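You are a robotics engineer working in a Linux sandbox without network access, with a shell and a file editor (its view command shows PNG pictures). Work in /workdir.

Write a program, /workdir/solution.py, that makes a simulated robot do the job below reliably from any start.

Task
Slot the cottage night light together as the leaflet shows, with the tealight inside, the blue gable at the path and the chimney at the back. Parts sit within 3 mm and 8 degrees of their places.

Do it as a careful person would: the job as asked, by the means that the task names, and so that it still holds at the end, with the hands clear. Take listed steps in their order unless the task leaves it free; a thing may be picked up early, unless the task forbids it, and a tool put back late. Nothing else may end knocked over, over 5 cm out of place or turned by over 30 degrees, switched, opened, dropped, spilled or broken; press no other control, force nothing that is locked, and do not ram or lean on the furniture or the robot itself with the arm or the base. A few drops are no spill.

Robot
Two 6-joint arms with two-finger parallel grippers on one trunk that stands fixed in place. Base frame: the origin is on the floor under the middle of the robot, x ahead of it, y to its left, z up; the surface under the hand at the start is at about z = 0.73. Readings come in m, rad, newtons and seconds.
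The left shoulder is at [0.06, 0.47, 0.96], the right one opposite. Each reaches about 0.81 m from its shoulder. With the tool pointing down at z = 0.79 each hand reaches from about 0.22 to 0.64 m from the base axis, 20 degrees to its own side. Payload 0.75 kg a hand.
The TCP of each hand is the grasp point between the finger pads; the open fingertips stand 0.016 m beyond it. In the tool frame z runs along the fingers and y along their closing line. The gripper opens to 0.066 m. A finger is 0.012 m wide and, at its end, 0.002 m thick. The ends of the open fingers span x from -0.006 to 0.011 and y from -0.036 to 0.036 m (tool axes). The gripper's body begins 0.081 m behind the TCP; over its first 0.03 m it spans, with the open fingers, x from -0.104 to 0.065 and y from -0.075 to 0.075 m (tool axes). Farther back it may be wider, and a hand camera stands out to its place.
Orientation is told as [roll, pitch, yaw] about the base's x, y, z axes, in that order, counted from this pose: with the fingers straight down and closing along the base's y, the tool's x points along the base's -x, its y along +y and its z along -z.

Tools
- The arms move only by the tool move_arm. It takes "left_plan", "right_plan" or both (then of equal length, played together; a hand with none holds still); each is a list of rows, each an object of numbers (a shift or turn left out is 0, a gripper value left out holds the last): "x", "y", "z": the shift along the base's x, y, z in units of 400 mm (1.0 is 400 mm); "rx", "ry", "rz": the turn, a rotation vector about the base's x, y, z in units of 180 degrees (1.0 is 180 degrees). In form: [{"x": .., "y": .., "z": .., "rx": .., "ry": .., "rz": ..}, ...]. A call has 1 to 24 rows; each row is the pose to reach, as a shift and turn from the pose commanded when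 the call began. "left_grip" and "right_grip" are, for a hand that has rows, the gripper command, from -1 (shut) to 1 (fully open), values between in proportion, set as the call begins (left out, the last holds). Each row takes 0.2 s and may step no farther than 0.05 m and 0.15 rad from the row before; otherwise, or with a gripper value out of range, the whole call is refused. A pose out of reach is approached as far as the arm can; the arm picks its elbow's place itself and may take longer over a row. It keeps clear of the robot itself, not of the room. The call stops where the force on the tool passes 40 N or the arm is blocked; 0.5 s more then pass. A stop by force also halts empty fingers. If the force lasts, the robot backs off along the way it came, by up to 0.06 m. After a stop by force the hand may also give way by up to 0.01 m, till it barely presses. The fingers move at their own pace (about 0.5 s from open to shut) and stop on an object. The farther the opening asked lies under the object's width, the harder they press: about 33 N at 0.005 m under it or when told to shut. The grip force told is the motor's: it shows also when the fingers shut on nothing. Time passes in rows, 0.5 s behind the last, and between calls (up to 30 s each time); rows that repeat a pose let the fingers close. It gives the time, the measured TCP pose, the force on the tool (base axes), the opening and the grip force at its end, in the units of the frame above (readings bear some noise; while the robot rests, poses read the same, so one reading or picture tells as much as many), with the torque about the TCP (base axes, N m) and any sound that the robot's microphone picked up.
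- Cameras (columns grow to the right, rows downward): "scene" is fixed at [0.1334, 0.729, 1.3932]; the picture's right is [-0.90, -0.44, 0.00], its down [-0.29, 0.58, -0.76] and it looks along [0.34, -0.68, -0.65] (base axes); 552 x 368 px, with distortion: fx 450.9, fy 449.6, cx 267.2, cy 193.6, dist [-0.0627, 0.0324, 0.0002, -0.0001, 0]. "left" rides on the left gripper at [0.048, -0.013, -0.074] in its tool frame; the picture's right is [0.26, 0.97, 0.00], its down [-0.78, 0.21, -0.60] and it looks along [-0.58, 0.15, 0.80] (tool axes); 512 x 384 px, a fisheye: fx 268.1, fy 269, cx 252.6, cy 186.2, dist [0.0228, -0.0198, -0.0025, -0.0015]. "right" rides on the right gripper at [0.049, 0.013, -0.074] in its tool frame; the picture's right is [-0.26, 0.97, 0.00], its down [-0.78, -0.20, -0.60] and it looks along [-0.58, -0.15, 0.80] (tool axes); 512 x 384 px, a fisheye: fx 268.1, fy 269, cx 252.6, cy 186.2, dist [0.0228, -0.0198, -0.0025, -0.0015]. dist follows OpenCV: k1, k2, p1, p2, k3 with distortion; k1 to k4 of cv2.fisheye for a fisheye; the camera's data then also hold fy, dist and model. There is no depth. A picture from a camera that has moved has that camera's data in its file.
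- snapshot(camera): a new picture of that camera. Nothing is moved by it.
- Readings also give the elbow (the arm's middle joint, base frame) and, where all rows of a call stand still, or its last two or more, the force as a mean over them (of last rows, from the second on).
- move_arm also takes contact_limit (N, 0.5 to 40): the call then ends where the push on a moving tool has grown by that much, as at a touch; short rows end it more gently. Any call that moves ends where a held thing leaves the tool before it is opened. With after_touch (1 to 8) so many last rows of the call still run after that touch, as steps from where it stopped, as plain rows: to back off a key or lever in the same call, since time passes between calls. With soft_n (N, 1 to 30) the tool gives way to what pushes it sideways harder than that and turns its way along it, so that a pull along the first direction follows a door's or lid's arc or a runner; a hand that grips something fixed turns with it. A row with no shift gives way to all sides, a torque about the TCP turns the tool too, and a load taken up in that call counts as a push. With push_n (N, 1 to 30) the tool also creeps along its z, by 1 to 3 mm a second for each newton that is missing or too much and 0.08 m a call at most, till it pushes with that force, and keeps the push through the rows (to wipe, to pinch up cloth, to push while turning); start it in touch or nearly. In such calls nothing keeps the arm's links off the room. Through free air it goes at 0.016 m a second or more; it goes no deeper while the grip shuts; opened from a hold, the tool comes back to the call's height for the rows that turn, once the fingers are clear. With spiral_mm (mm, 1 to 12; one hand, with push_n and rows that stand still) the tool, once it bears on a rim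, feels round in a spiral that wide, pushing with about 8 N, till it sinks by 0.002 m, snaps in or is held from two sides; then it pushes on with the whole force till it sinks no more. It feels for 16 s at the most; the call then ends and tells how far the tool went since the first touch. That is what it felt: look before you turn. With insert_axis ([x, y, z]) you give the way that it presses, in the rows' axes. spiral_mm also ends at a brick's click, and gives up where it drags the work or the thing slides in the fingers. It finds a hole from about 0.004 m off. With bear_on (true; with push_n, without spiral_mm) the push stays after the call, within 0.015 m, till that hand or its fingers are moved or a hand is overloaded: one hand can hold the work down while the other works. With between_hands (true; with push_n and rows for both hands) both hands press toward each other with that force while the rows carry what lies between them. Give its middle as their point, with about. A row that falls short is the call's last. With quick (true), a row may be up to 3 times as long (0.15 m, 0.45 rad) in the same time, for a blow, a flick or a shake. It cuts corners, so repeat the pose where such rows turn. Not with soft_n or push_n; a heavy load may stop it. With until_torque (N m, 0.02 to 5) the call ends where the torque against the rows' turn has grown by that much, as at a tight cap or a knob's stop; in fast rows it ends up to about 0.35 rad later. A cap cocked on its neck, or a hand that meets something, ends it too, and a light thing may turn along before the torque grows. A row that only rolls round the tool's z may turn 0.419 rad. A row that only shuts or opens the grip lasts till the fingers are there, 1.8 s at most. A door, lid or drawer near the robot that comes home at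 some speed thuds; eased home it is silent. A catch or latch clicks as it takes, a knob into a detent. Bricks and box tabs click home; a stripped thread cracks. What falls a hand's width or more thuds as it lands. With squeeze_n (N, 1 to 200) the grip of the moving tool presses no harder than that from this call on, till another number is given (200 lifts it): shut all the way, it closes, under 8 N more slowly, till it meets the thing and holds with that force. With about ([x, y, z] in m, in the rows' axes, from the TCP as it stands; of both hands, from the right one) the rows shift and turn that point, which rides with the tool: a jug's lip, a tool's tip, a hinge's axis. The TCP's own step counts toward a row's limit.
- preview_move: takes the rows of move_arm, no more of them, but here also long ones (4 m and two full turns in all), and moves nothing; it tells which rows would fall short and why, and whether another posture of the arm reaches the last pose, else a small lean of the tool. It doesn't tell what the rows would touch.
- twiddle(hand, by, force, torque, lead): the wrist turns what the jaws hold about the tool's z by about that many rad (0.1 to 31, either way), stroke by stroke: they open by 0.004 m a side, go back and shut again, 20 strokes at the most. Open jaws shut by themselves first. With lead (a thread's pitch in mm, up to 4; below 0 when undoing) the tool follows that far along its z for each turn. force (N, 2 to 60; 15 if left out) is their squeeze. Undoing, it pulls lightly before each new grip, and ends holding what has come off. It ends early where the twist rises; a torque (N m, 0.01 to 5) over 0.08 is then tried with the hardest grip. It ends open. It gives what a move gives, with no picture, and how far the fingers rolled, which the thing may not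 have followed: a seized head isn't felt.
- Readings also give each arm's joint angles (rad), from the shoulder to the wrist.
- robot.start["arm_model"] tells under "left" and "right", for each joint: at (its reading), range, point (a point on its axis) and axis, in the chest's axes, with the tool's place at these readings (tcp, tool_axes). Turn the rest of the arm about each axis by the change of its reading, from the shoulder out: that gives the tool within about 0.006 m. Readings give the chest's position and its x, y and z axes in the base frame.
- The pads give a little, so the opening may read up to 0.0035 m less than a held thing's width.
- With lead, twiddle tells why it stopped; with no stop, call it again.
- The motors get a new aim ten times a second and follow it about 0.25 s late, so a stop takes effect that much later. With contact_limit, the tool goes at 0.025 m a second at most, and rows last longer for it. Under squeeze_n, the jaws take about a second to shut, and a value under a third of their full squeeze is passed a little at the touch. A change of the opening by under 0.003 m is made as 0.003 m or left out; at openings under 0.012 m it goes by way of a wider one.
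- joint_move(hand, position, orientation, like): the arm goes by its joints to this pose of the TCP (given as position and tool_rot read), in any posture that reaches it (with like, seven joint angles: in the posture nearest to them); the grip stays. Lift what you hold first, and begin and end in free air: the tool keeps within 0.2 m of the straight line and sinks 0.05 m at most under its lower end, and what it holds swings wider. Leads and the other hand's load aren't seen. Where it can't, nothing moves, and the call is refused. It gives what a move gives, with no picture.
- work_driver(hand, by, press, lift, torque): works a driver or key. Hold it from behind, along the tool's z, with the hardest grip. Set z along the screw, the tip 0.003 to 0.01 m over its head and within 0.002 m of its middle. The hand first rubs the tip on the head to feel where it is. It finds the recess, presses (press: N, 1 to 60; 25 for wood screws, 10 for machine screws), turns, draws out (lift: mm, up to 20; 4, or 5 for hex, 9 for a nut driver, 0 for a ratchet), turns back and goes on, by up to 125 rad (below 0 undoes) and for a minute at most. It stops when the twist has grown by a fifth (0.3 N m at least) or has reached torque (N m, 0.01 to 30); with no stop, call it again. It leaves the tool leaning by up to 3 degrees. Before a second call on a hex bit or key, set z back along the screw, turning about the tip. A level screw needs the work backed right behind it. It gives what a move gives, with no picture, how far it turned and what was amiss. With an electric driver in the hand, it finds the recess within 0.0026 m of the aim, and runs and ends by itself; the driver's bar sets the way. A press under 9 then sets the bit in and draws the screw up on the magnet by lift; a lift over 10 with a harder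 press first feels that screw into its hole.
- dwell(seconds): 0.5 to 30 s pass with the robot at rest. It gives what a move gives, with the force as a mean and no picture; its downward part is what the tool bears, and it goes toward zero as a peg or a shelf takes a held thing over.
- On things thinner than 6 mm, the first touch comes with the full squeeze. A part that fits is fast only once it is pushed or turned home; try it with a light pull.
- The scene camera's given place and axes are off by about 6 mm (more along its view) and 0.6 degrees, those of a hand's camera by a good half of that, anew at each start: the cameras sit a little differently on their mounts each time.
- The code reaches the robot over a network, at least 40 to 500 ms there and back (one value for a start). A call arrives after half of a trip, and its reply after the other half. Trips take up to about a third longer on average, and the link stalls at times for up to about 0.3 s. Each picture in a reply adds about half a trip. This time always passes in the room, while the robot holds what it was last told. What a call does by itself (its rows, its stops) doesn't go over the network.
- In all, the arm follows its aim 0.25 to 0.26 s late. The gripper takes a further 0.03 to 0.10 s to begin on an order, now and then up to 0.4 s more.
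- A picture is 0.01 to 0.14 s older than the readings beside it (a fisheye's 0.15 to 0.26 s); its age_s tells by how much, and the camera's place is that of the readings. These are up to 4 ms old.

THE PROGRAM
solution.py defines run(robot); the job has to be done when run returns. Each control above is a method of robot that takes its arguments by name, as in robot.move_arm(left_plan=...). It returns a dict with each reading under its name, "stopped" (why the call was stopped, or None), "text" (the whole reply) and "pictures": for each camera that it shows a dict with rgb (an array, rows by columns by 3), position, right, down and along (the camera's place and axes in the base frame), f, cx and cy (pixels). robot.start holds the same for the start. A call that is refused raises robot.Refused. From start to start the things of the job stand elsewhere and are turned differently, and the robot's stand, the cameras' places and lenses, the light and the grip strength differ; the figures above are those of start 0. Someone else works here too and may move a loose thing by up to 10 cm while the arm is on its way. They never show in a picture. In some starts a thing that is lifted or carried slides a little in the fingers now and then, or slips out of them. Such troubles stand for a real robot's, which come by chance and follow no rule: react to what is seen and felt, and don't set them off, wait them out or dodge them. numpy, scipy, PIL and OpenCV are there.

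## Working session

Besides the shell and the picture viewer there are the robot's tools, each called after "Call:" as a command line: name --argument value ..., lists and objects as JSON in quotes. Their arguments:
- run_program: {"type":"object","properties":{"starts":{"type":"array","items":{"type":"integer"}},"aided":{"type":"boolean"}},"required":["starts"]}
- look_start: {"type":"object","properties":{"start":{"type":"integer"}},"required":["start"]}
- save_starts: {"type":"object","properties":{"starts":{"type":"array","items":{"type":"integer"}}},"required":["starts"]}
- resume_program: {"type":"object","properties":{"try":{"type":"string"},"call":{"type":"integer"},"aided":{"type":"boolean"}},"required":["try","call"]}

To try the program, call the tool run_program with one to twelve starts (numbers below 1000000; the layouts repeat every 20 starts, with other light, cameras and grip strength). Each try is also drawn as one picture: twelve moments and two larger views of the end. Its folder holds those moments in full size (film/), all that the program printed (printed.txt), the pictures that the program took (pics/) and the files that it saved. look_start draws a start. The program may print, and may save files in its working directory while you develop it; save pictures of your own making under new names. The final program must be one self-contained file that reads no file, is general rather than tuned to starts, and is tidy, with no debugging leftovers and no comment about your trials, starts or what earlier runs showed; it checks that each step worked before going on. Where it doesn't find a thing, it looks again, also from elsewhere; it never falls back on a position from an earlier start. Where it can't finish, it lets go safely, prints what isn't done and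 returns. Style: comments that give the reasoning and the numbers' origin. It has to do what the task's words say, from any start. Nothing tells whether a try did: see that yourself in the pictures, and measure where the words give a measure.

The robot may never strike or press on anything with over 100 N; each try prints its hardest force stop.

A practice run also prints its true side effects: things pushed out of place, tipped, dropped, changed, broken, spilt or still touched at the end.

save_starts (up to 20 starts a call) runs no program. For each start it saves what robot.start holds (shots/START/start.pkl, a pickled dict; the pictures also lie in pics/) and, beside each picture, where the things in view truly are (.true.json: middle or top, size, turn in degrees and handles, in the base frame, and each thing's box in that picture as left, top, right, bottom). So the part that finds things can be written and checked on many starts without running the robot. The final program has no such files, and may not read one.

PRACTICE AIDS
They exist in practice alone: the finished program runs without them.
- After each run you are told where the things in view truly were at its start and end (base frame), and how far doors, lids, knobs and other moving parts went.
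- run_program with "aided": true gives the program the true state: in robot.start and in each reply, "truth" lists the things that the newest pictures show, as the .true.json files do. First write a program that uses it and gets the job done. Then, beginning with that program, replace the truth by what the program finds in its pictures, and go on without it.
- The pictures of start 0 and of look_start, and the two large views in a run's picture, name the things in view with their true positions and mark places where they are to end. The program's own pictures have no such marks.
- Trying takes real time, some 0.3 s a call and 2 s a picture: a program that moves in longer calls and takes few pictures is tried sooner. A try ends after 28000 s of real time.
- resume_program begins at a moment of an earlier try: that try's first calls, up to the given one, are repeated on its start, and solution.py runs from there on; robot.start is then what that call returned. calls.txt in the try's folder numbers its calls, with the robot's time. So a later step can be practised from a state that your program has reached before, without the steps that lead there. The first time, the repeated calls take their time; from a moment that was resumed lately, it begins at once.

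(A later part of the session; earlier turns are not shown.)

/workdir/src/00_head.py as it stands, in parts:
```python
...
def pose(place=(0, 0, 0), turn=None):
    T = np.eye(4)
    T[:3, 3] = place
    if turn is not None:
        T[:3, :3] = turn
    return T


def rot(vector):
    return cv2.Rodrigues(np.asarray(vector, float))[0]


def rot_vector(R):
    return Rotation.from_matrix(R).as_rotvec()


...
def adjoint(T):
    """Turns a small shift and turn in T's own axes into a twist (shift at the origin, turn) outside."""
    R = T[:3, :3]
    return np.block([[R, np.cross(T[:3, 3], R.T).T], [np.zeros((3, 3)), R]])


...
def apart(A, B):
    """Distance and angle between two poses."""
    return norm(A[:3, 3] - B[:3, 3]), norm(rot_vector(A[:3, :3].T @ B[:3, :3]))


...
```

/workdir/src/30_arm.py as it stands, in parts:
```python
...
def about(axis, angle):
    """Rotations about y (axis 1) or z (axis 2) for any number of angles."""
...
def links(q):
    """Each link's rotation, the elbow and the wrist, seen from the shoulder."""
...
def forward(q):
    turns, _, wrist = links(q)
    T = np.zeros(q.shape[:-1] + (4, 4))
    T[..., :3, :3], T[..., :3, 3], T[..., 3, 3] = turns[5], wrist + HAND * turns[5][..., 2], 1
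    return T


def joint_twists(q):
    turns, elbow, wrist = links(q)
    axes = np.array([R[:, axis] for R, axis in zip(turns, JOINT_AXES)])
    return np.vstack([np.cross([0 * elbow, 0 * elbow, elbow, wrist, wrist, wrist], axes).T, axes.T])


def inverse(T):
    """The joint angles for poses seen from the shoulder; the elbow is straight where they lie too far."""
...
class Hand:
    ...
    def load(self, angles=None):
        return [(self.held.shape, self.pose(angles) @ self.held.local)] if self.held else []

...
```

```bash
cd /workdir; cat src/15_belief.py src/20_vision.py; cat dev/lg.sh dev/rc.py dev/mv.py; cat build.py
```

```text
# ---------------------------------------------------------------------------------------------
# Belief: one Kalman filter holds the errors of both arms, of their cameras and of all things
# ---------------------------------------------------------------------------------------------

class Belief:
    def __init__(self):
        self.frames = []
        self.covariance = np.zeros((0, 0))

    def root(self):
        """A matrix that turns independent unit errors into errors of all the frames."""
        values, vectors = np.linalg.eigh(self.covariance)
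        return vectors[:, values > 1e-11] * np.sqrt(values[values > 1e-11])

    def correct(self, change, covariance):
        for frame in self.frames:
            frame.absorb(change[frame.slot])
        self.covariance = covariance

    def observe(self, frame, seen, camera, doubt):
        """The camera, taken to be where it is believed, saw the frame at the pose seen."""
        slope = adjoint(inv(frame.pose())) @ (frame.twists() - camera.twists())
        gain = self.covariance @ slope.T @ np.linalg.inv(slope @ self.covariance @ slope.T + np.diag(doubt ** 2))
        self.correct(gain @ as_six(inv(frame.pose()) @ seen), self.covariance - gain @ slope @ self.covariance)

    def saved(self):
        return self.covariance.copy(), [dict(vars(frame)) for frame in self.frames]

    def restore(self, saved):
        self.covariance = saved[0].copy()
        for frame, fields in zip(self.frames, saved[1]):
            vars(frame).update(fields)


class Frame:
    """A pose in its parent's frame, with six errors in the belief: a shift and a turn in its own axes."""

    def __init__(self, belief, parent=None, local=np.eye(4), doubt=np.zeros(6)):
        self.belief = belief
        self.slot = slice(len(belief.covariance), len(belief.covariance) + 6)
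        belief.frames.append(self)
        belief.covariance = np.pad(belief.covariance, (0, 6))
        self.attach(parent, local, doubt)

    def attach(self, parent, local, doubt):
        self.parent, self.local = parent, local
        self.fade(0)
        self.loosen(doubt)

    def fade(self, kept):
        self.belief.covariance[self.slot] *= kept
        self.belief.covariance[:, self.slot] *= kept

    def loosen(self, doubt, axes=None):
        """Adds doubt, in the frame's own axes or in those of another pose in the room."""
        root = np.diag(doubt) if axes is None else adjoint(inv(self.pose()) @ axes) * doubt
        self.belief.covariance[self.slot, self.slot] += root @ root.T

    def absorb(self, change):
        self.local = self.local @ nudge(change)

    def pose(self, change=None):
        local = self.local if change is None else self.local @ nudge(change[self.slot])
        return local if self.parent is None else self.parent.pose(change) @ local

    def twists(self, change=None):
        """How the frame moves in the room with each error of the belief."""
        twists = np.zeros((6, len(self.belief.covariance))) if self.parent is None else self.parent.twists(change)
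        twists[:, self.slot] = adjoint(self.pose(change))
        return twists

    def doubt(self, other):
        """The standard deviations of this frame's pose against another's, in its own axes."""
        slope = adjoint(inv(self.pose())) @ (self.twists() - other.twists())
        return np.sqrt(np.diag(slope @ self.belief.covariance @ slope.T).clip(0))


class Body(Frame):
    """A frame with a shape. It hides and obstructs only while its place is known."""

    def __init__(self, belief, name, shape, parent=None):
        super().__init__(belief, parent)
        self.name, self.shape, self.known = name, shape, parent is not None

    def middle(self):
        return carry(self.pose(), self.shape.middle)


# ---------------------------------------------------------------------------------------------
# Vision: shapes are fitted to the edges in the hand cameras' pictures
# ---------------------------------------------------------------------------------------------

def sample(image, uv):
    """The image at these pixel places, of any leading shape."""
    flat_uv = uv.reshape(len(uv), -1, 2).astype(np.float32)
    values = cv2.remap(image, flat_uv, None, cv2.INTER_LINEAR, borderMode=cv2.BORDER_REPLICATE)
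    return values.reshape(uv.shape[:-1] + image.shape[2:])


def tint(rgb):
    logs = np.log(rgb + 8.0)  # the 8 keeps the grain of dark pixels from passing for colour
    return logs[..., ::2] - logs[..., 1:2]


def likeness(tints, surfaces):
    """0 to 1: how well these tints go with these surfaces."""
    known = TINTS[surfaces]
    return np.exp(-0.5 * (((tints - known[..., :2]) / known[..., 2:]) ** 2).sum(-1))


def table_tint(rgb):
    """The commonest tint among the light pixels is that of the grey table."""
    small = cv2.blur(rgb.astype(np.float32), (5, 5))[::3, ::3].reshape(-1, 3)
    tints = tint(small[(small.max(1) < 250) & (small[:, 1] > np.percentile(small[:, 1], 55))])
    middle = np.array([0.0, -0.05])
    for width in (0.08, 0.05, 0.03, 0.03, 0.03):
        weights = np.exp(-0.5 * (norm(tints - middle) / width) ** 2) + 1e-12
        middle = weights @ tints / weights.sum()
    return middle


def hidden(points, eye, screens):
    """Which points the screens, each a shape and its pose, hide from the eye."""
    result = np.zeros(len(points), bool)
    sight = unit(points - eye)
    for shape, T in screens:
        middle = carry(T, shape.middle) - eye
        k = np.nonzero(~result & (middle @ middle - (sight @ middle) ** 2 < shape.radius ** 2))[0]
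        if len(k):
            result[k] = shape.hides(carry(inv(T), points[k]), carry(inv(T), eye))
    return result


class Lens:
    """OpenCV's fisheye."""

    def __init__(self, data):
        self.focal = np.array([data["f"], data["fy"]])
        self.centre = np.array([data["cx"], data["cy"]])
        self.bend = np.asarray(data["dist"], float)
        self.size = np.array(data["rgb"].shape[1::-1])

    def pixels(self, points):
        across = np.hypot(points[..., 0], points[..., 1]) + 1e-12
        angle = np.arctan2(across, points[..., 2]).clip(0, 1.3)
        scale = angle * (1 + angle ** 2 * np.polyval(self.bend[::-1], angle ** 2)) / across
        return points[..., :2] * scale[..., None] * self.focal + self.centre

    def shows(self, points, screens=(), border=4):
        """Which points lie in the picture and behind no screen, all in the camera's frame."""
        uv = self.pixels(points)
        seen = (uv > border).all(1) & (uv < self.size - 1 - border).all(1)
        seen &= norm((uv - self.centre) / self.focal) < 0.98  # farther out the lens goes black
        seen[seen] = ~hidden(points[seen], np.zeros(3), screens)
        return seen


class Picture:
    """A picture with its colour cast taken out, and the frame of the camera that took it."""

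    def __init__(self, rgb, cast, lens, camera):
        self.rgb = (rgb * np.exp([-cast[0], 0, -cast[1]])).astype(np.float32)
        self.lens, self.camera = lens, camera


class Edges:
    """The visible pieces of one shape's edges, and the steps in the picture that may be theirs."""

    def __init__(self, picture, shape, T, screens):
        self.picture = picture
        lens = picture.lens
        sight = inv(T)[:3, 3] - shape.points
        distance = norm(sight)
        facing = np.einsum("nij,nj->ni", shape.normals, sight) / distance[:, None]
        with np.errstate(invalid="ignore"):
            wide = shape.widths * facing * lens.focal[0] / distance[:, None]  # in pixels
        front = facing > 0
        k = np.nonzero(np.where(shape.smooth, front[:, 0] != front[:, 1], front.any(1)))[0]
        k = k[lens.shows(carry(T, shape.points[k]), screens)]
        # Side a is the face that shows wider; side b is the other face, or what lies behind.
        a = np.argmax(np.where(front[k], wide[k], -1), axis=1)
        wide_a, wide_b = wide[k, a], np.where(front[k, 1 - a], wide[k, 1 - a], np.inf)
        surfaces = np.c_[shape.surfaces[k, a], np.where(front[k, 1 - a] & (wide_b > 0.7), shape.surfaces[k, 1 - a], ANY)]
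        points = carry(T, shape.points[k])
        uv = lens.pixels(points)
        along = lens.pixels(points + shape.spans[k] @ T[:3, :3].T) - uv
        inward = lens.pixels(points + shape.ways[k, a] @ T[:3, :3].T * 1e-4) - uv
        across = unit(along)[:, ::-1] * (1, -1)
        across *= np.where((across * inward).sum(1) > 0, -1, 1)[:, None]
        # A face that shows narrower than two pixels melts into its neighbours.
        keep = (wide_a > 2) & ((wide_b > 2) | (wide_b <= 0.7)) & (norm(along) > 0.5)
        self.index, self.uv, self.across, self.surfaces = k[keep], uv[keep], across[keep], surfaces[keep]
        self.weights = np.minimum(norm(along[keep]) / 3, 1)
        # Faces of one paint may be lit alike, so their crease need not show.
        self.telling = self.weights * (self.surfaces[:, 0] != self.surfaces[:, 1])
        points = points[keep]
        pull = np.stack([((lens.pixels(points + step) - self.uv) * self.across).sum(1)
                         for step in np.eye(3) * 1e-5], axis=1) / 1e-5
        self.by_twist = np.hstack([pull, np.cross(points, pull)])  # pixels across, for a twist in the camera's frame

    def search(self, reach):
        """Keeps for each piece the three likeliest steps within reach (pixels) across it."""
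        steps = np.arange(-np.ceil(reach) - 2.5, np.ceil(reach) + 2.6, 0.5)
        line = self.uv[:, None] + steps[:, None] * self.across[:, None]
        along = self.across[:, None, ::-1] * (1, -1)
        colours = sum(sample(self.picture.rgb, line + k * along) for k in (-1, 0, 1)) / 3
        slope = norm(colours[:, 2:] - colours[:, :-2])[:, 2:-2] + norm(colours[:, 4:] - colours[:, :-4])[:, 1:-1] / 2
        before, here, after = slope[:, :-2], slope[:, 1:-1], slope[:, 2:]
        side_a, side_b = colours[:, :-8], colours[:, 8:]
        strength = here / (colours[:, 4:-4].mean(-1) + 30)
        score = strength ** 2 / (strength ** 2 + 0.15 ** 2) * ((here > before) & (here >= after))
        inner, outer = self.surfaces.T[:, :, None]
        score *= (0.03 + 0.97 * likeness(tint(side_a), inner) ** 0.5) * (0.03 + 0.97 * likeness(tint(side_b), outer) ** 0.5)
        # An outline seldom has the same strong paint behind it; such a step is rather a crease.
        score *= 1 - 0.7 * ((outer == ANY) & np.isin(inner, (RED, GREEN, BLUE, CLAY))) * likeness(tint(side_b), inner) ** 0.5
        rank = SHADES[inner] - SHADES[outer]
        lighter = np.where(np.isin(inner, (GRIP, BLACK)) & (outer == ANY), -1, np.where(np.abs(rank) >= 2, np.sign(rank), 0))
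        score *= np.where((side_a - side_b).sum(-1) * lighter < 0, 0.03, 1)
        peak = steps[4:-4] + 0.25 * ((before - after) / np.minimum(before - 2 * here + after, -1e-6)).clip(-1, 1)
        best = np.argsort(-score, axis=1)[:, :3]
        self.offsets, self.scores = np.take_along_axis(peak, best, 1), np.take_along_axis(score, best, 1)


class Fit:
    """Finds the change of the belief that lays the wanted bodies' edges on the pictures' edges.

    It works on x, the errors counted in their standard deviations. The belief stays as it is until
    accept() is called. With a seed above 0 the search begins at a random place within the doubt.
    """

    STRAY = 0.08  # a step that scores less than this is as likely to be clutter
    ENOUGH = 0.5  # of a body's edges have to be found; clutter alone gives up to about 0.35

    def __init__(self, pictures, wanted, seed=0):
        self.pictures, self.wanted, self.belief = pictures, wanted, wanted[0].belief
        self.root = self.belief.root()
        self.random = np.random.default_rng(seed)
        self.x = self.random.normal(size=self.root.shape[1]) * (0.8 if seed else 0)
        self.information = np.eye(len(self.x))
        self.hits = np.zeros(0, bool)
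        for step, size in ((self.sweep, 1), (self.sweep, 0.3), (self.polish, 1.2), (self.polish, 0.6)):
            if not self.linearise(size if step == self.sweep else 0):
                break
            step(size)

    def linearise(self, share):
        change = self.root @ self.x
        poses = {body: body.pose(change) for body in self.belief.frames
                 if isinstance(body, Body) and (body.known or body in self.wanted)}
        self.found, slopes = [], []
        for picture in self.pictures:
            view = inv(picture.camera.pose(change))
            screens = [(body.shape, view @ T) for body, T in poses.items()]
            for body in self.wanted:
                edges = Edges(picture, body.shape, view @ poses[body], screens)
                if len(edges.uv):
                    twists = adjoint(view) @ (body.twists(change) - picture.camera.twists(change))
                    slopes.append(edges.by_twist @ (twists @ self.root))
                    edges.search(np.clip(2.5 * share * np.percentile(norm(slopes[-1]), 80), 3, 24))
                    self.found.append((body, edges))
        if self.found:
            self.slope = np.vstack(slopes)  # pixels for each standard deviation
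            self.offsets, self.scores, self.weights = (np.concatenate([getattr(edges, field) for _, edges in self.found])
                                                       for field in ("offsets", "scores", "weights"))
        return self.found

    def sweep(self, share):
        """Tries many x at once and draws them together, so that a wrong edge can't trap the fit."""
        k = self.random.permutation(len(self.slope))[:400]
        variances, ways = np.linalg.eigh(self.slope[k].T @ self.slope[k] / len(k))
        ways = ways.T[variances > (0.35 / share) ** 2][-10:]  # the few ways in which the doubt shows
        if not len(ways):
            return
        slope, offsets, scores = (a.astype(np.float32) for a in (self.slope[k] @ ways.T, self.offsets[k], self.scores[k]))
        weights = self.weights[k] * len(self.slope) / len(k)
        middle, root = np.zeros(len(ways)), np.eye(len(ways)) * share
        for _ in range(7):
            tries = middle + self.random.normal(size=(300, len(middle))) @ root.T
            tries[0] = middle
            blur = max(1.0, 0.35 * np.median(norm(slope @ root)))
            miss = ((tries @ slope.T).astype(np.float32)[..., None] - offsets) / np.float32(blur)
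            merit = (scores / (1 + miss * miss)).max(-1) @ weights / 2 - 0.5 * ((tries + ways @ self.x) ** 2).sum(1)
            best = tries[np.argsort(-merit)[:30]]
            middle = best.mean(0)
            root = np.linalg.cholesky(0.75 * np.atleast_2d(np.cov(best.T)) + 0.25 * root @ root.T)
        self.x += middle @ ways

    def polish(self, blur):
        """Least squares on the steps near the edges, each weighted by how likely it is the right one."""
        move = np.zeros(len(self.x))
        for _ in range(6):
            miss = self.offsets - (self.slope @ move)[:, None]
            trust = self.scores * np.exp(-0.5 * (miss / blur) ** 2)
            trust /= trust.sum(1, keepdims=True) + self.STRAY
            # Neighbouring pieces share their errors, so each counts as good to one pixel only.
            self.information = self.slope.T @ ((self.weights * trust.sum(1))[:, None] * self.slope) + np.eye(len(move))
            move += np.linalg.solve(self.information, self.slope.T @ (self.weights * (trust * miss).sum(1)) - move - self.x)
        self.x += move
        self.hits = (self.scores * (np.abs(miss) < 1.0)).max(1) > 0.15

    def count(self, body, paint=None):
        """How many pieces of the body's edges, or of those of one paint, were found, and how many should show."""
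        found = total = first = 0
        for other, edges in self.found:
            if other is body:
                weights = edges.telling if paint is None else edges.telling * (edges.surfaces == paint).any(1)
                found += weights @ self.hits[first:first + len(edges.uv)]
                total += weights.sum()
            first += len(edges.uv)
        return found, total

    def support(self, body, paint=None):
        """The share of the body's edges that were found; a few pieces alone don't count for much."""
        found, total = self.count(body, paint)
        return found / (total + 4)

    def misses(self, body):
        return self.count(body)[1] > 12 and self.support(body) < self.ENOUGH

    def merit(self):
        return sum(2 * found - total for found, total in map(self.count, self.wanted)) - 0.5 * self.x @ self.x

    def accept(self):
        self.belief.correct(self.root @ self.x, self.root @ np.linalg.solve(self.information, self.root.T))
#!/bin/bash
# lg.sh run [pattern] : compact log
grep -vE 'hints|grip [1-9]|come_down  |settle|MARK|^ |Traceback' /workdir/runs/$1/log.txt | grep -E "${2:-.}" | sed 's/  */ /g; s/ sd \[.*//; s/\[ /[/g; s/ \]/]/g' | cut -c1-${W:-150}
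"""rc.py run a b : readings of calls a..b"""
import sys,pickle,glob,numpy as np
R=pickle.load(open(sorted(glob.glob('/workdir/runs/%s*'%sys.argv[1]))[0]+'/rec.pkl','rb')); np.set_printoptions(linewidth=200,suppress=True,precision=1)
for k in range(int(sys.argv[2]),min(int(sys.argv[3]),len(R['calls']))+1):
    n,kw,o=R['calls'][k-1]
    if n=='snapshot': print(k,'snap',kw['camera']); continue
    h='left' if 'left_plan' in kw or kw.get('hand')=='left' else 'right'
    print(k,h[0],len(kw.get(h+'_plan',[])),np.array(o[h+'_position'])*1e3,np.array(o[h+'_tool_rot'])*57.3,'F',np.array(o[h+'_contact_force']),'T',np.array(o[h+'_wrist_torque'])*100,'o %.1f g %.1f'%(o[h+'_opening']*1e3,o[h+'_grasp_force']),kw.get(h+'_grip',''),o['stopped'] or '')
"""mv.py run a b : commands and angles"""
from dv import *
r=Rec(sys.argv[1]); np.set_printoptions(precision=0)
for name,k,a,c0,cs,b,o,opt,bias in r.R['moves']:
    if int(sys.argv[2])<=k<=int(sys.argv[3]):
        print(k,name[0],len(cs),'pos',forward(b)[:3,3]*1e3,'cmd-q',(cs[-1]-b)*1e3,'bias',bias*1e3,'bend %.1f/%.1f'%((b[2]-.1961)/DEG,(cs[-1][2]-.1961)/DEG),'R %.0f'%(norm(links(b)[2])*1e3))
"""build.py            -> final solution.py
build.py dev [x.py]  -> with hooks (and an experiment that defines run)"""
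import sys,glob
s=''.join(open(f).read() for f in sorted(glob.glob('/workdir/src/*.py')))
if len(sys.argv)>1:
    s+=open('/workdir/dev/hooks.py').read()
    for f in sys.argv[2:]: s+='\n'+open(f).read()
    s+='\n_run=run\ndef run(robot): dev_run(_run,robot)\n'
open('/workdir/solution.py','w').write(s); compile(s,'solution.py','exec')
```

```bash
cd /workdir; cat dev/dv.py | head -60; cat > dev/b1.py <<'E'
"""offline: Cartesian re-basing of the command versus the joint bias"""
from dv import *
import glob
PLAY=Hand.PLAY
def middle0(q):
    _,e,w=links(q); e,w=(about(2,-q[0])@np.c_[e,w])[0]; return q-np.array([0,.036*w,.027*(w-e),0,0,0])
def J(q):
    T=forward(q); return adjoint(pose(-T[:3,3]))@joint_twists(q)
data=[pickle.load(open(f,'rb'))['moves'] for f in sorted(glob.glob('/workdir/runs/023_*/rec.pkl')) if 'start38' not in f]
pickle.dump(data,open('/tmp/moves023.pkl','wb'))
E
cd dev; export OMP_NUM_THREADS=1 OPENBLAS_NUM_THREADS=1; python b1.py; ls -la /tmp/moves023.pkl
```

```text
import sys,glob,pickle,os,json,time; sys.path.insert(0,'/workdir/dev')
exec(compile('\n'.join(open(f).read() for f in sorted(glob.glob('/workdir/src/*.py'))),'src','exec'))
from geo import sv,camT,toolT
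np.set_printoptions(linewidth=200,suppress=True,precision=2)
def draw(fit,i=0,s=1.5):
    pc=fit.pictures[i]; im=cv2.resize(pc.rgb.clip(0,255).astype(np.uint8),None,fx=s,fy=s,interpolation=cv2.INTER_CUBIC); first=0
    for b,e in fit.found:
        if e.picture is pc:
            for uv,h in zip(e.uv,fit.hits[first:first+len(e.uv)]):
                cv2.circle(im,tuple(np.round(((uv+.5)*s-.5)*16).astype(int)),11,(0,255,255) if h else (255,0,255),-1,cv2.LINE_AA,4)
        first+=len(e.uv)
    return np.ascontiguousarray(im[::-1,::-1])
def tile(ims,cols,name='/workdir/v/a.png'):
    ims=list(ims)
    while len(ims)%cols: ims.append(ims[0]*0)
    sv(name,np.vstack([np.hstack(ims[i:i+cols]) for i in range(0,len(ims),cols)]))
class Still:
    def __init__(s,n): s.start=pickle.load(open(f'/workdir/shots/{n}/start.pkl','rb')); s.truth=json.load(open(glob.glob(f'/workdir/shots/{n}/pics/*scene*.true.json')[0]))['things']
    def true(s,name): return [t for t in s.truth if t['name']==name]
def mm(T): return np.r_[T[:3,3]*1e3,rot_vector(T[:3,:3])/DEG]
class Rec:
    """A recorded run; at(k) puts the room in the state after snapshot call k and gives its picture."""
    def __init__(s,run):
        s.dir=sorted(glob.glob('/workdir/runs/%s*'%run))[0]; s.R=pickle.load(open(s.dir+'/rec.pkl','rb')); s.start=s.R['start']; s.room=Room(s); s.calls=s.R['calls']
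    def thing(s,name,i=0): return [t for t in s.room.things if t.name==name][i]
    def at(s,k):
        S=s.R['states'][k]; room=s.room; F=room.belief.frames; room.belief.covariance=np.pad(S['cov'].astype(float),(0,6*len(F)-len(S['cov'])))
        for f,(p,l,kn,se) in zip(F,S['frames']):
            f.parent=None if p is None else F[p]; f.local=l
            if kn is not None: f.known=kn
            if se is not None: f.seated=se
        for h,(a,o,c,held,cmd,b) in zip(room.hands,S['hands']): h.chain.angles=a; h.opening=o; h.casts=list(c); h.held=None if held is None else F[held]; h.command=cmd; h.bias=b.copy()
        room.ahead,room.aside,room.margin=S['room']
        for p in room.parts: p.racked=F.index(p) in S['slots']
        for h,g in zip(room.hands,S.get('grasps',[])): h.grasp=g and Grasp(**g)
        for p,T in zip(room.parts,S.get('seats',[])): p.seat=T
        return s.picture(k)
    def picture(s,k):
        n,kw,o=s.calls[k-1]; h=s.room.hands[kw['camera']=='right']; s.hand=h
        return h.develop(cv2.imdecode(o['pictures'][h.name]['rgb'],1))
    def truth(s,k,name):
        tr=s.calls[k-1][2].get('truth') or []; tr=tr['things'] if isinstance(tr,dict) else tr
        return [t for t in tr if t['name']==name]
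TN={'base':'cottage base','left rack':'wall board','right rack':'roof board','tealight':'battery tealight','blue gable':'door gable','side wall':'side wall panel','roof':'cottage roof','snowman':'snowman figure','fence':'picket fence'}
def layout(n):
    """A room with everything at its true place (racks from their panels)."""
    s=Still(n); room=Room(s); tr=[t for f in glob.glob(f'/workdir/shots/{n}/pics/*.true.json') for t in json.load(open(f))['things']]
    get=lambda name:[t for t in tr if t['name']==name]
    def put(th,T): th.attach(room.table,inv(room.table.pose())@T,np.zeros(6)); th.known=True
    t=get('cottage base')[0]; put(room.base,flat(*t['centre'][:2],.746,t['yaw']*DEG))
    t=get('door gable')[0]; put(room.racks[0],flat(*t['centre'][:2],.742,t['yaw']*DEG)@at(60,-96))
    t=min(get('pointed tree half'),key=lambda t:t['centre'][0]); put(room.racks[1],flat(*t['centre'][:2],.742,t['yaw']*DEG)@at(-75,-30))
    for p in room.parts:
        if p.racked: p.attach(*p.home,np.zeros(6)); p.known=True
        elif get(TN.get(p.name,p.name)):
            t=get(TN.get(p.name,p.name))[0]; T=flat(0,0,0,t['yaw']*DEG)
            if t.get('tilt',0)>60: T=flat(0,0,0,(t['yaw']+{2:-94,8:0}[n%20]*0-90)*DEG)@resting(p,p.downs[1])
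            T=shifted(T,np.array(t['centre'])-carry(T,p.shape.middle)); put(p,T if t.get('tilt',0)==0 else laid_down(room,p,T))
        else: print('missing',n,p.name)
    for th in room.things:
-rw-r--r-- 1 agent agent 4050037 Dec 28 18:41 /tmp/moves023.pkl
```

```bash
cd /workdir/dev; cat > b1.py <<'E'
"""offline: Cartesian re-basing of the command versus the joint bias"""
from dv import *
PLAY=Hand.PLAY
def middle0(q):
    _,e,w=links(q); e,w=(about(2,-q[0])@np.c_[e,w])[0]; return q-np.array([0,.036*w,.027*(w-e),0,0,0])
def J(q):
    T=forward(q); return adjoint(pose(-T[:3,3]))@joint_twists(q)
data=pickle.load(open('/tmp/moves023.pkl','rb'))
def shiftD(c,D):
    T=forward(c); return inverse(pose(T[:3,3]+D[:3],rot(D[3:])@T[:3,:3]))
def diff(a,b):
    A,B=forward(a),forward(b); return np.r_[A[:3,3]-B[:3,3],rot_vector(A[:3,:3]@B[:3,:3].T)]
def ev(g1,g2,old=False):
    out=[];tr=[]
    for M in data:
        for side in ('left','right'):
            D=np.zeros(6); since=99
            for name,k,a,c0,cs,b,o,opt,bias in M:
                if name!=side: continue
                dist=apart(forward(a),forward(b))[0]
                c=cs[-1]-bias if old else shiftD(cs[-1],D)
                far=dist>.05
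                before=(cs[-4]-cs[-1]+b) if far and len(cs)>4 else a
                moved=b-before; lead=(c-middle0(b)).clip(-PLAY,PLAY)
                if far:
                    # direction of last motion from the commands
                    u=np.unique(cs,axis=0,return_index=True)[1]; u=np.sort(u); moved=cs[u[-1]]-cs[u[-3]] if len(u)>2 else b-a
                exp=np.where(np.abs(moved)>.002,np.sign(moved)*PLAY,lead)
                res=diff(c,middle0(b)+exp)
                dz=(forward(b)-forward(a))[2,3]; cz=(forward(cs[-1])-forward(c0))[2,3]
                free=not far and since<6 and cz<-.002 and dz<.6*cz
                if free: out.append(np.r_[res,-800*J(b)[2]@(c-middle0(b)-lead)])
                if far: tr.append(res)
                since=0 if far else since+1
                if far: D-=g1*res
                elif not far and cz<-.001 and dz<.4*cz: D-=g2*res
    out=np.array(out); tr=np.array(tr)
    print(g1,g2,old,len(out),'free sd',(out[:,:6].std(0)*1e3).round(2),'mean z %.2f'%(out[:,2].mean()*1e3),'press 99%% %.1f max %.1f'%(np.percentile(out[:,6],99),out[:,6].max()),'travel sd',(tr.std(0)*1e3).round(1))
ev(0,0,True)
for g1,g2 in ((0,0),(.2,.2),(.4,.2),(.6,.3),(.8,.3),(1,.3),(.6,0),(.6,.6)): ev(g1,g2)
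E
export OMP_NUM_THREADS=1 OPENBLAS_NUM_THREADS=1; python b1.py
```

```text
0 0 True 489 free sd [0.79 0.84 1.46 4.   3.57 2.92] mean z 0.12 press 99% 2.4 max 7.4 travel sd [1.4 1.4 1.9 4.1 4.8 4.2]
0 0 False 489 free sd [0.85 1.03 1.57 4.57 3.66 2.82] mean z 1.34 press 99% 3.3 max 8.7 travel sd [1.3 1.4 1.9 4.4 4.3 4. ]
0.2 0.2 False 489 free sd [0.81 0.83 1.36 4.09 3.75 2.87] mean z 0.21 press 99% 2.3 max 2.7 travel sd [1.4 1.4 2.  4.3 4.7 4.2]
0.4 0.2 False 489 free sd [0.87 0.86 1.36 4.08 3.78 3.  ] mean z 0.24 press 99% 2.4 max 4.5 travel sd [1.4 1.5 2.1 4.5 4.9 4.4]
0.6 0.3 False 489 free sd [0.95 0.91 1.41 4.14 3.84 3.12] mean z 0.27 press 99% 2.6 max 4.6 travel sd [1.5 1.6 2.3 4.9 5.2 4.7]
0.8 0.3 False 489 free sd [1.07 1.01 1.51 4.26 4.03 3.33] mean z 0.33 press 99% 2.8 max 4.3 travel sd [1.6 1.7 2.5 5.2 5.6 5. ]
1 0.3 False 489 free sd [1.22 1.14 1.65 4.48 4.33 3.62] mean z 0.41 press 99% 2.9 max 4.1 travel sd [1.7 1.8 2.7 5.7 6.1 5.5]
0.6 0 False 489 free sd [1.06 1.01 1.53 4.27 4.18 3.52] mean z 0.36 press 99% 2.8 max 4.5 travel sd [1.6 1.6 2.3 4.8 5.3 4.8]
0.6 0.6 False 489 free sd [0.92 0.92 1.43 4.28 3.85 3.1 ] mean z 0.22 press 99% 2.9 max 4.6 travel sd [1.5 1.6 2.3 5.  5.3 4.8]
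```

```bash
cd /workdir; for r in runs/023_*; do grep -hE 'fit[0-9]+ ok (left r|right )' $r/log.txt | head -2 | sed 's/fit[0-9]* ok//; s/(\([0-9]*\))/\/\1/g' | cut -c1-190; done; grep -hE 'hints (left|right) rack' runs/023_*/log.txt | cut -c1-100 | head -30
```

```text
[34]  left r 0.84/250 blue g 0.78/65 window 0.94/193 side w 0.93/66 side w 0.77/45 tabbed 0.72/82 tabbed 0.68/70 fence 0.90/47 fence 0.91/81 chi 16.9
[55]  right  0.84/210 pointe 0.68/17 pointe 0.00/0 chi 0.9
[38]  left r 0.93/215 blue g 0.87/26 window 0.85/25 side w 0.95/75 side w 0.95/74 tabbed 0.73/58 tabbed 0.71/66 fence 0.84/32 fence 0.89/50 chi 10.3
[57]  right  0.79/199 pointe 0.73/33 pointe 0.00/0 chi 1.4
[35]  left r 0.93/182 blue g 0.78/66 window 0.92/188 side w 0.89/49 side w 0.86/31 tabbed 0.68/75 tabbed 0.71/68 fence 0.89/51 fence 0.92/83 chi 15.3
[61]  right  0.95/194 pointe 0.37/20 pointe 0.00/0 chi 3.5
[34]  left r 0.96/231 blue g 0.82/93 window 0.96/114 side w 0.92/45 side w 0.93/76 tabbed 0.79/70 tabbed 0.74/56 fence 0.91/44 fence 0.00/0 chi 12.2
[54]  right  0.79/232 pointe 0.75/45 pointe 0.81/52 chi 0.8
[31]  left r 0.95/164 blue g 0.85/158 window 0.83/75 side w 0.95/89 side w 0.78/19 tabbed 0.81/41 tabbed 0.92/59 fence 0.95/86 fence 0.89/49 chi 14.4
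[49]  right  0.70/232 pointe 0.72/60 pointe 0.80/43 chi 3.0
[31]  left r 0.81/238 blue g 0.76/83 window 0.92/99 side w 0.87/25 side w 0.90/36 tabbed 0.69/37 tabbed 0.52/35 fence 0.36/4 fence 0.85/74 chi 11.1
[50]  right  0.88/198 pointe 0.69/44 pointe 0.79/62 chi 2.4
[44]  left r 0.95/210 blue g 0.00/119 window 0.00/63 side w 0.02/28 side w 0.44/76 tabbed 0.00/63 tabbed 0.01/76 fence 0.00/57 fence 0.00/53 chi 15.2
[79]  right  0.93/211 pointe 0.27/14 pointe 0.74/45 chi 5.5
[41]  left r 0.97/207 blue g 0.91/108 window 0.85/70 side w 0.92/75 side w 0.81/34 tabbed 0.70/44 tabbed 0.65/48 fence 0.88/76 fence 0.00/0 chi 9.0
[60]  right  0.90/200 pointe 0.75/50 pointe 0.81/42 chi 1.8
[44]  left r 0.94/205 blue g 0.79/18 window 0.90/34 side w 0.94/72 side w 0.94/71 tabbed 0.65/46 tabbed 0.64/57 fence 0.19/4 fence 0.86/49 chi 8.7
[64]  right  0.71/164 pointe 0.57/15 pointe 0.00/0 chi 0.9
[34]  left r 0.90/138 blue g 0.66/95 window 0.93/167 side w 0.86/51 side w 0.92/80 tabbed 0.78/24 tabbed 0.68/18 fence 0.79/19 fence 0.92/46 chi 26.4
[58]  right  0.96/174 pointe 0.75/49 pointe 0.71/60 chi 2.6
[32]   hints left rack 0.88(418,354)
[53]   hints right rack 0.95(399,-222)
[36]   hints left rack 0.96(393,318)
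[55]   hints right rack 0.84(373,-276)
[33]   hints left rack 0.95(424,405)
[59]   hints right rack 0.81(414,-203)
[32]   hints left rack 0.94(392,366)
[52]   hints right rack 0.94(418,-239)
[29]   hints left rack 0.95(386,263)
[47]   hints right rack 0.82(407,-334)
[29]   hints left rack 0.87(406,418)
[47]   hints right rack 0.92(434,-192)
[34]   hints left rack 0.93(379,353)
[38]   hints left rack 0.14(382,368)
[40]   hints left rack 
[42]   hints left rack 0.64(401,-213)
[64]   hints right rack 0.81(421,-236)
[68]   hints right rack 0.85(421,-236)
[71]   hints right rack 
[73]   hints right rack 
[75]   hints right rack 0.79(401,-257)
[77]   hints right rack 0.93(380,362)
[37]   hints left rack 0.46(405,353)
[39]   hints left rack 0.92(471,359)
[58]   hints right rack 0.97(468,-248)
[42]   hints left rack 0.90(378,264)
[62]   hints right rack 0.68(378,-363)
[28]   hints left rack 0.21(433,321)
[30]   hints left rack 0.33(373,314)
[32]   hints left rack 0.96(439,311) 0.96(439,311)
```

```bash
cd /workdir; grep -nE 'FAILED' runs/023_start31/log.txt | head -5 | cut -c1-140; grep -B14 -m1 'FAILED' runs/023_start31/log.txt | sed 's/  */ /g' | cut -c1-150
```

```text
68:[88] FAILED tealight the fingers closed to 0 mm on the tealight
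78:[95] FAILED tealight the tealight isn't where it was
434:[1050] FAILED pointed tree half the pointed tree half sticks 2 mm above its place
497:[1260] FAILED snowman the snowman doesn't show where it should
571:[1390] FAILED fence the fence doesn't go in
[72] fit025 ok chimne 0.74(48) chi 6.0
[72] < examine True 1.1s
[72] < search 21.6s
[73] MARK step tealight
[73] > park tealight
[73] > come_down right tealight lean 0
[76] fit026 ok tealig 0.88(91) chi 4.0
[77] grip 48.0 -> 48.0 moved [ 0.1 -0. -0. ]
[80] settle 2 calls [-0.1 -1.2 -8.8] -> [ 0.5 -0.5 -1.1 0.2 -0.2 -0. ] p0.0
[83] settle 2 calls [-0.7 1.6 -5.3] -> [-0.7 -0.3 -0.2 0. 0.1 0.3] p0.0
[83] < come_down 0.2s
[85] grip 0.0 -> 0.3 moved [-0.1 -0.1 -0.2]
[87] grip 48.0 -> 47.9 moved [ 0. -0. -0.1]
[88] < park TROUBLE the fingers closed to 0 mm on the tealight
[88] FAILED tealight the fingers closed to 0 mm on the tealight
```

```bash
cd /workdir; sed -n '416,446p;484,503p' runs/023_start31/log.txt | sed 's/  */ /g; s/ sd \[.*//; s/\[ /[/g; s/ \]/]/g' | cut -c1-130
```

```text
[959] look off [3.1 0.1 61.3] [0.1 -0.8 0.6]
[966] settle 7 calls [0.6 2.5 0.2] -> [0.3 -0.3 0. -0.2 0.1 -0.4] p0.3
[973] settle 7 calls [0.3 -0.3 -7.] -> [-0.3 0.4 0.2 0.1 -0.1 0.2] p-2.1
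[982] settle 9 calls [-1. 1.1 -19.3] -> [-0.1 -0.3 -0.5 0.1 0.1 -0.1] p-0.3
[986] fit093 ok pointe 0.74(225) base 0.89(248) tabbed 0.74(264) chi 25.4
[986] look off [-1. 0.6 38.6] [0.3 0.1 0.2]
[991] settle 5 calls [-0.6 -1.1 -6.6] -> [-0. 0.1 0.8 -0. -0. -0.] p3.4
[1001] settle 10 calls [-0.1 0.1 -6.2] -> [-0.3 -1.1 -1.1 -0.1 -0. -0.3] p-2.6
[1012] pressed 11 calls [-1.3 -0.8 -28.1] -> [1.6 2.1 -5. 0.6 -0.6 -0.2] p4.5
[1016] fit094 ok pointe 0.68(190) base 0.87(276) tabbed 0.77(191) chi 17.3
[1016] look off [-0.6 0.4 7.7] [-0.3 0.3 0.4]
[1027] settle 11 calls [-0.1 -0.6 -9.7] -> [-0.7 0. -2.3 -0.1 0.2 -0.3] p5.4
[1031] fit095 ok pointe 0.70(184) base 0.88(275) tabbed 0.76(180) chi 18.0
[1031] look off [-0.5 1. 2.4] [0.2 0.1 1.1]
[1046] settle 15 calls [-1.2 -0.7 -4.4] -> [1.2 1.2 -2.5 0. -0. -0.3] p4.2
[1050] fit096 ok pointe 0.70(176) base 0.86(280) tabbed 0.74(192) chi 36.1
[1050] look off [-0.7 -0.9 1.5] [-0. 1.4 -0.4]
[1050] < slot_in TROUBLE the pointed tree half sticks 2 mm above its place
[1050] FAILED pointed tree half the pointed tree half sticks 2 mm above its place
[1051] > slot_in right pointed tree half
[1057] fit097 ok pointe 0.86(199) base 0.83(265) tabbed 0.81(258) chi 22.8
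[1057] look off [1.7 0.5 83.1] [0.2 -0.7 0.4]
[1057] SLIDE pointed tree half [0.1 -0. 0.2] [0.2 1.3 0.4]
[1065] pressed 8 calls [-0.3 1.6 -18.6] -> [-0.7 -0.4 -3.1 0.1 0.2 -0.1] p5.8
[1069] fit098 ok pointe 0.86(228) base 0.86(260) tabbed 0.81(264) chi 6.2
[1069] look off [-0.2 0.1 67.7] [-0. -0.1 0.2]
[1082] settle 13 calls [0.1 -0.3 -6.2] -> [1.2 -0.5 -7.3 -0.1 -0. -0.5] p0.9
[1088] settle 6 calls [1.2 -0.5 -14.3] -> [0.1 -0.3 0.6 -0.1 -0.2 -0.] p0.3
[1095] settle 7 calls [0.2 -0.4 -18.9] -> [-0. 0.4 -0.3 0. 0.1 0.] p0.8
[1099] fit099 ok pointe 0.83(238) base 0.83(265) tabbed 0.77(205) chi 2.0
[1099] look off [-0.5 -0.1 35.3] [0.1 0.3 -0.]
[1225] pressed 4 calls [-0.1 1.2 -6.2] -> [2. -0.7 -5.2 0.1 -0.2 -0.3] p4.7
[1230] fit110 ok snowma 0.58(155) base 0.87(463) chi 2.7
[1230] look off [-1.5 1.6 16.5] [0.3 0.4 0.5]
[1233] settle 3 calls [2.3 -0.8 -4.5] -> [-0.3 0.2 -0.1 -0.1 0.1 0.2] p-0.2
[1237] pressed 4 calls [-0.3 0.2 -7.1] -> [0.1 0. -2.1 -0.1 0.1 -0.1] p4.6
[1242] fit111 ok snowma 0.56(157) base 0.88(455) chi 12.1
[1242] look off [-0. -0.2 14.9] [-2.2 2.1 -0.1]
[1246] settle 4 calls [-0.6 -0.6 -2.9] -> [0.1 0.4 0.4 0.1 0.4 -0.2] p-0.1
[1251] settle 5 calls [0.1 0.4 -6.6] -> [-0.3 -0.1 -0.7 0.1 0.1 -0.3] p1.1
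[1256] pressed 5 calls [0.4 0.7 -7.7] -> [-0.4 -1.1 -1.8 -0.4 0.1 0.1] p4.6
[1260] fit112 ok base 0.82(411) chi 2.5
[1260] look off [0.3 1. -0.3] [0.4 -0.1 -0.1]
[1260] < slot_in TROUBLE the snowman doesn't show where it should
[1260] FAILED snowman the snowman doesn't show where it should
[1261] > slot_in right snowman
[1267] fit113 ok snowma 0.59(166) base 0.91(470) chi 13.0
[1267] look off [1. 2.9 31.2] [-0.2 0.3 -0.2]
[1267] SLIDE snowman [0. -0. -0.8] [-0. 0.6 -0.1]
[1275] settle 8 calls [-0.7 -3. -16.2] -> [-0.4 -0.5 0.2 -0. 0.1 0.2] p0.3
[1279] fit114 ok snowma 0.54(173) base 0.89(424) chi 3.6
```

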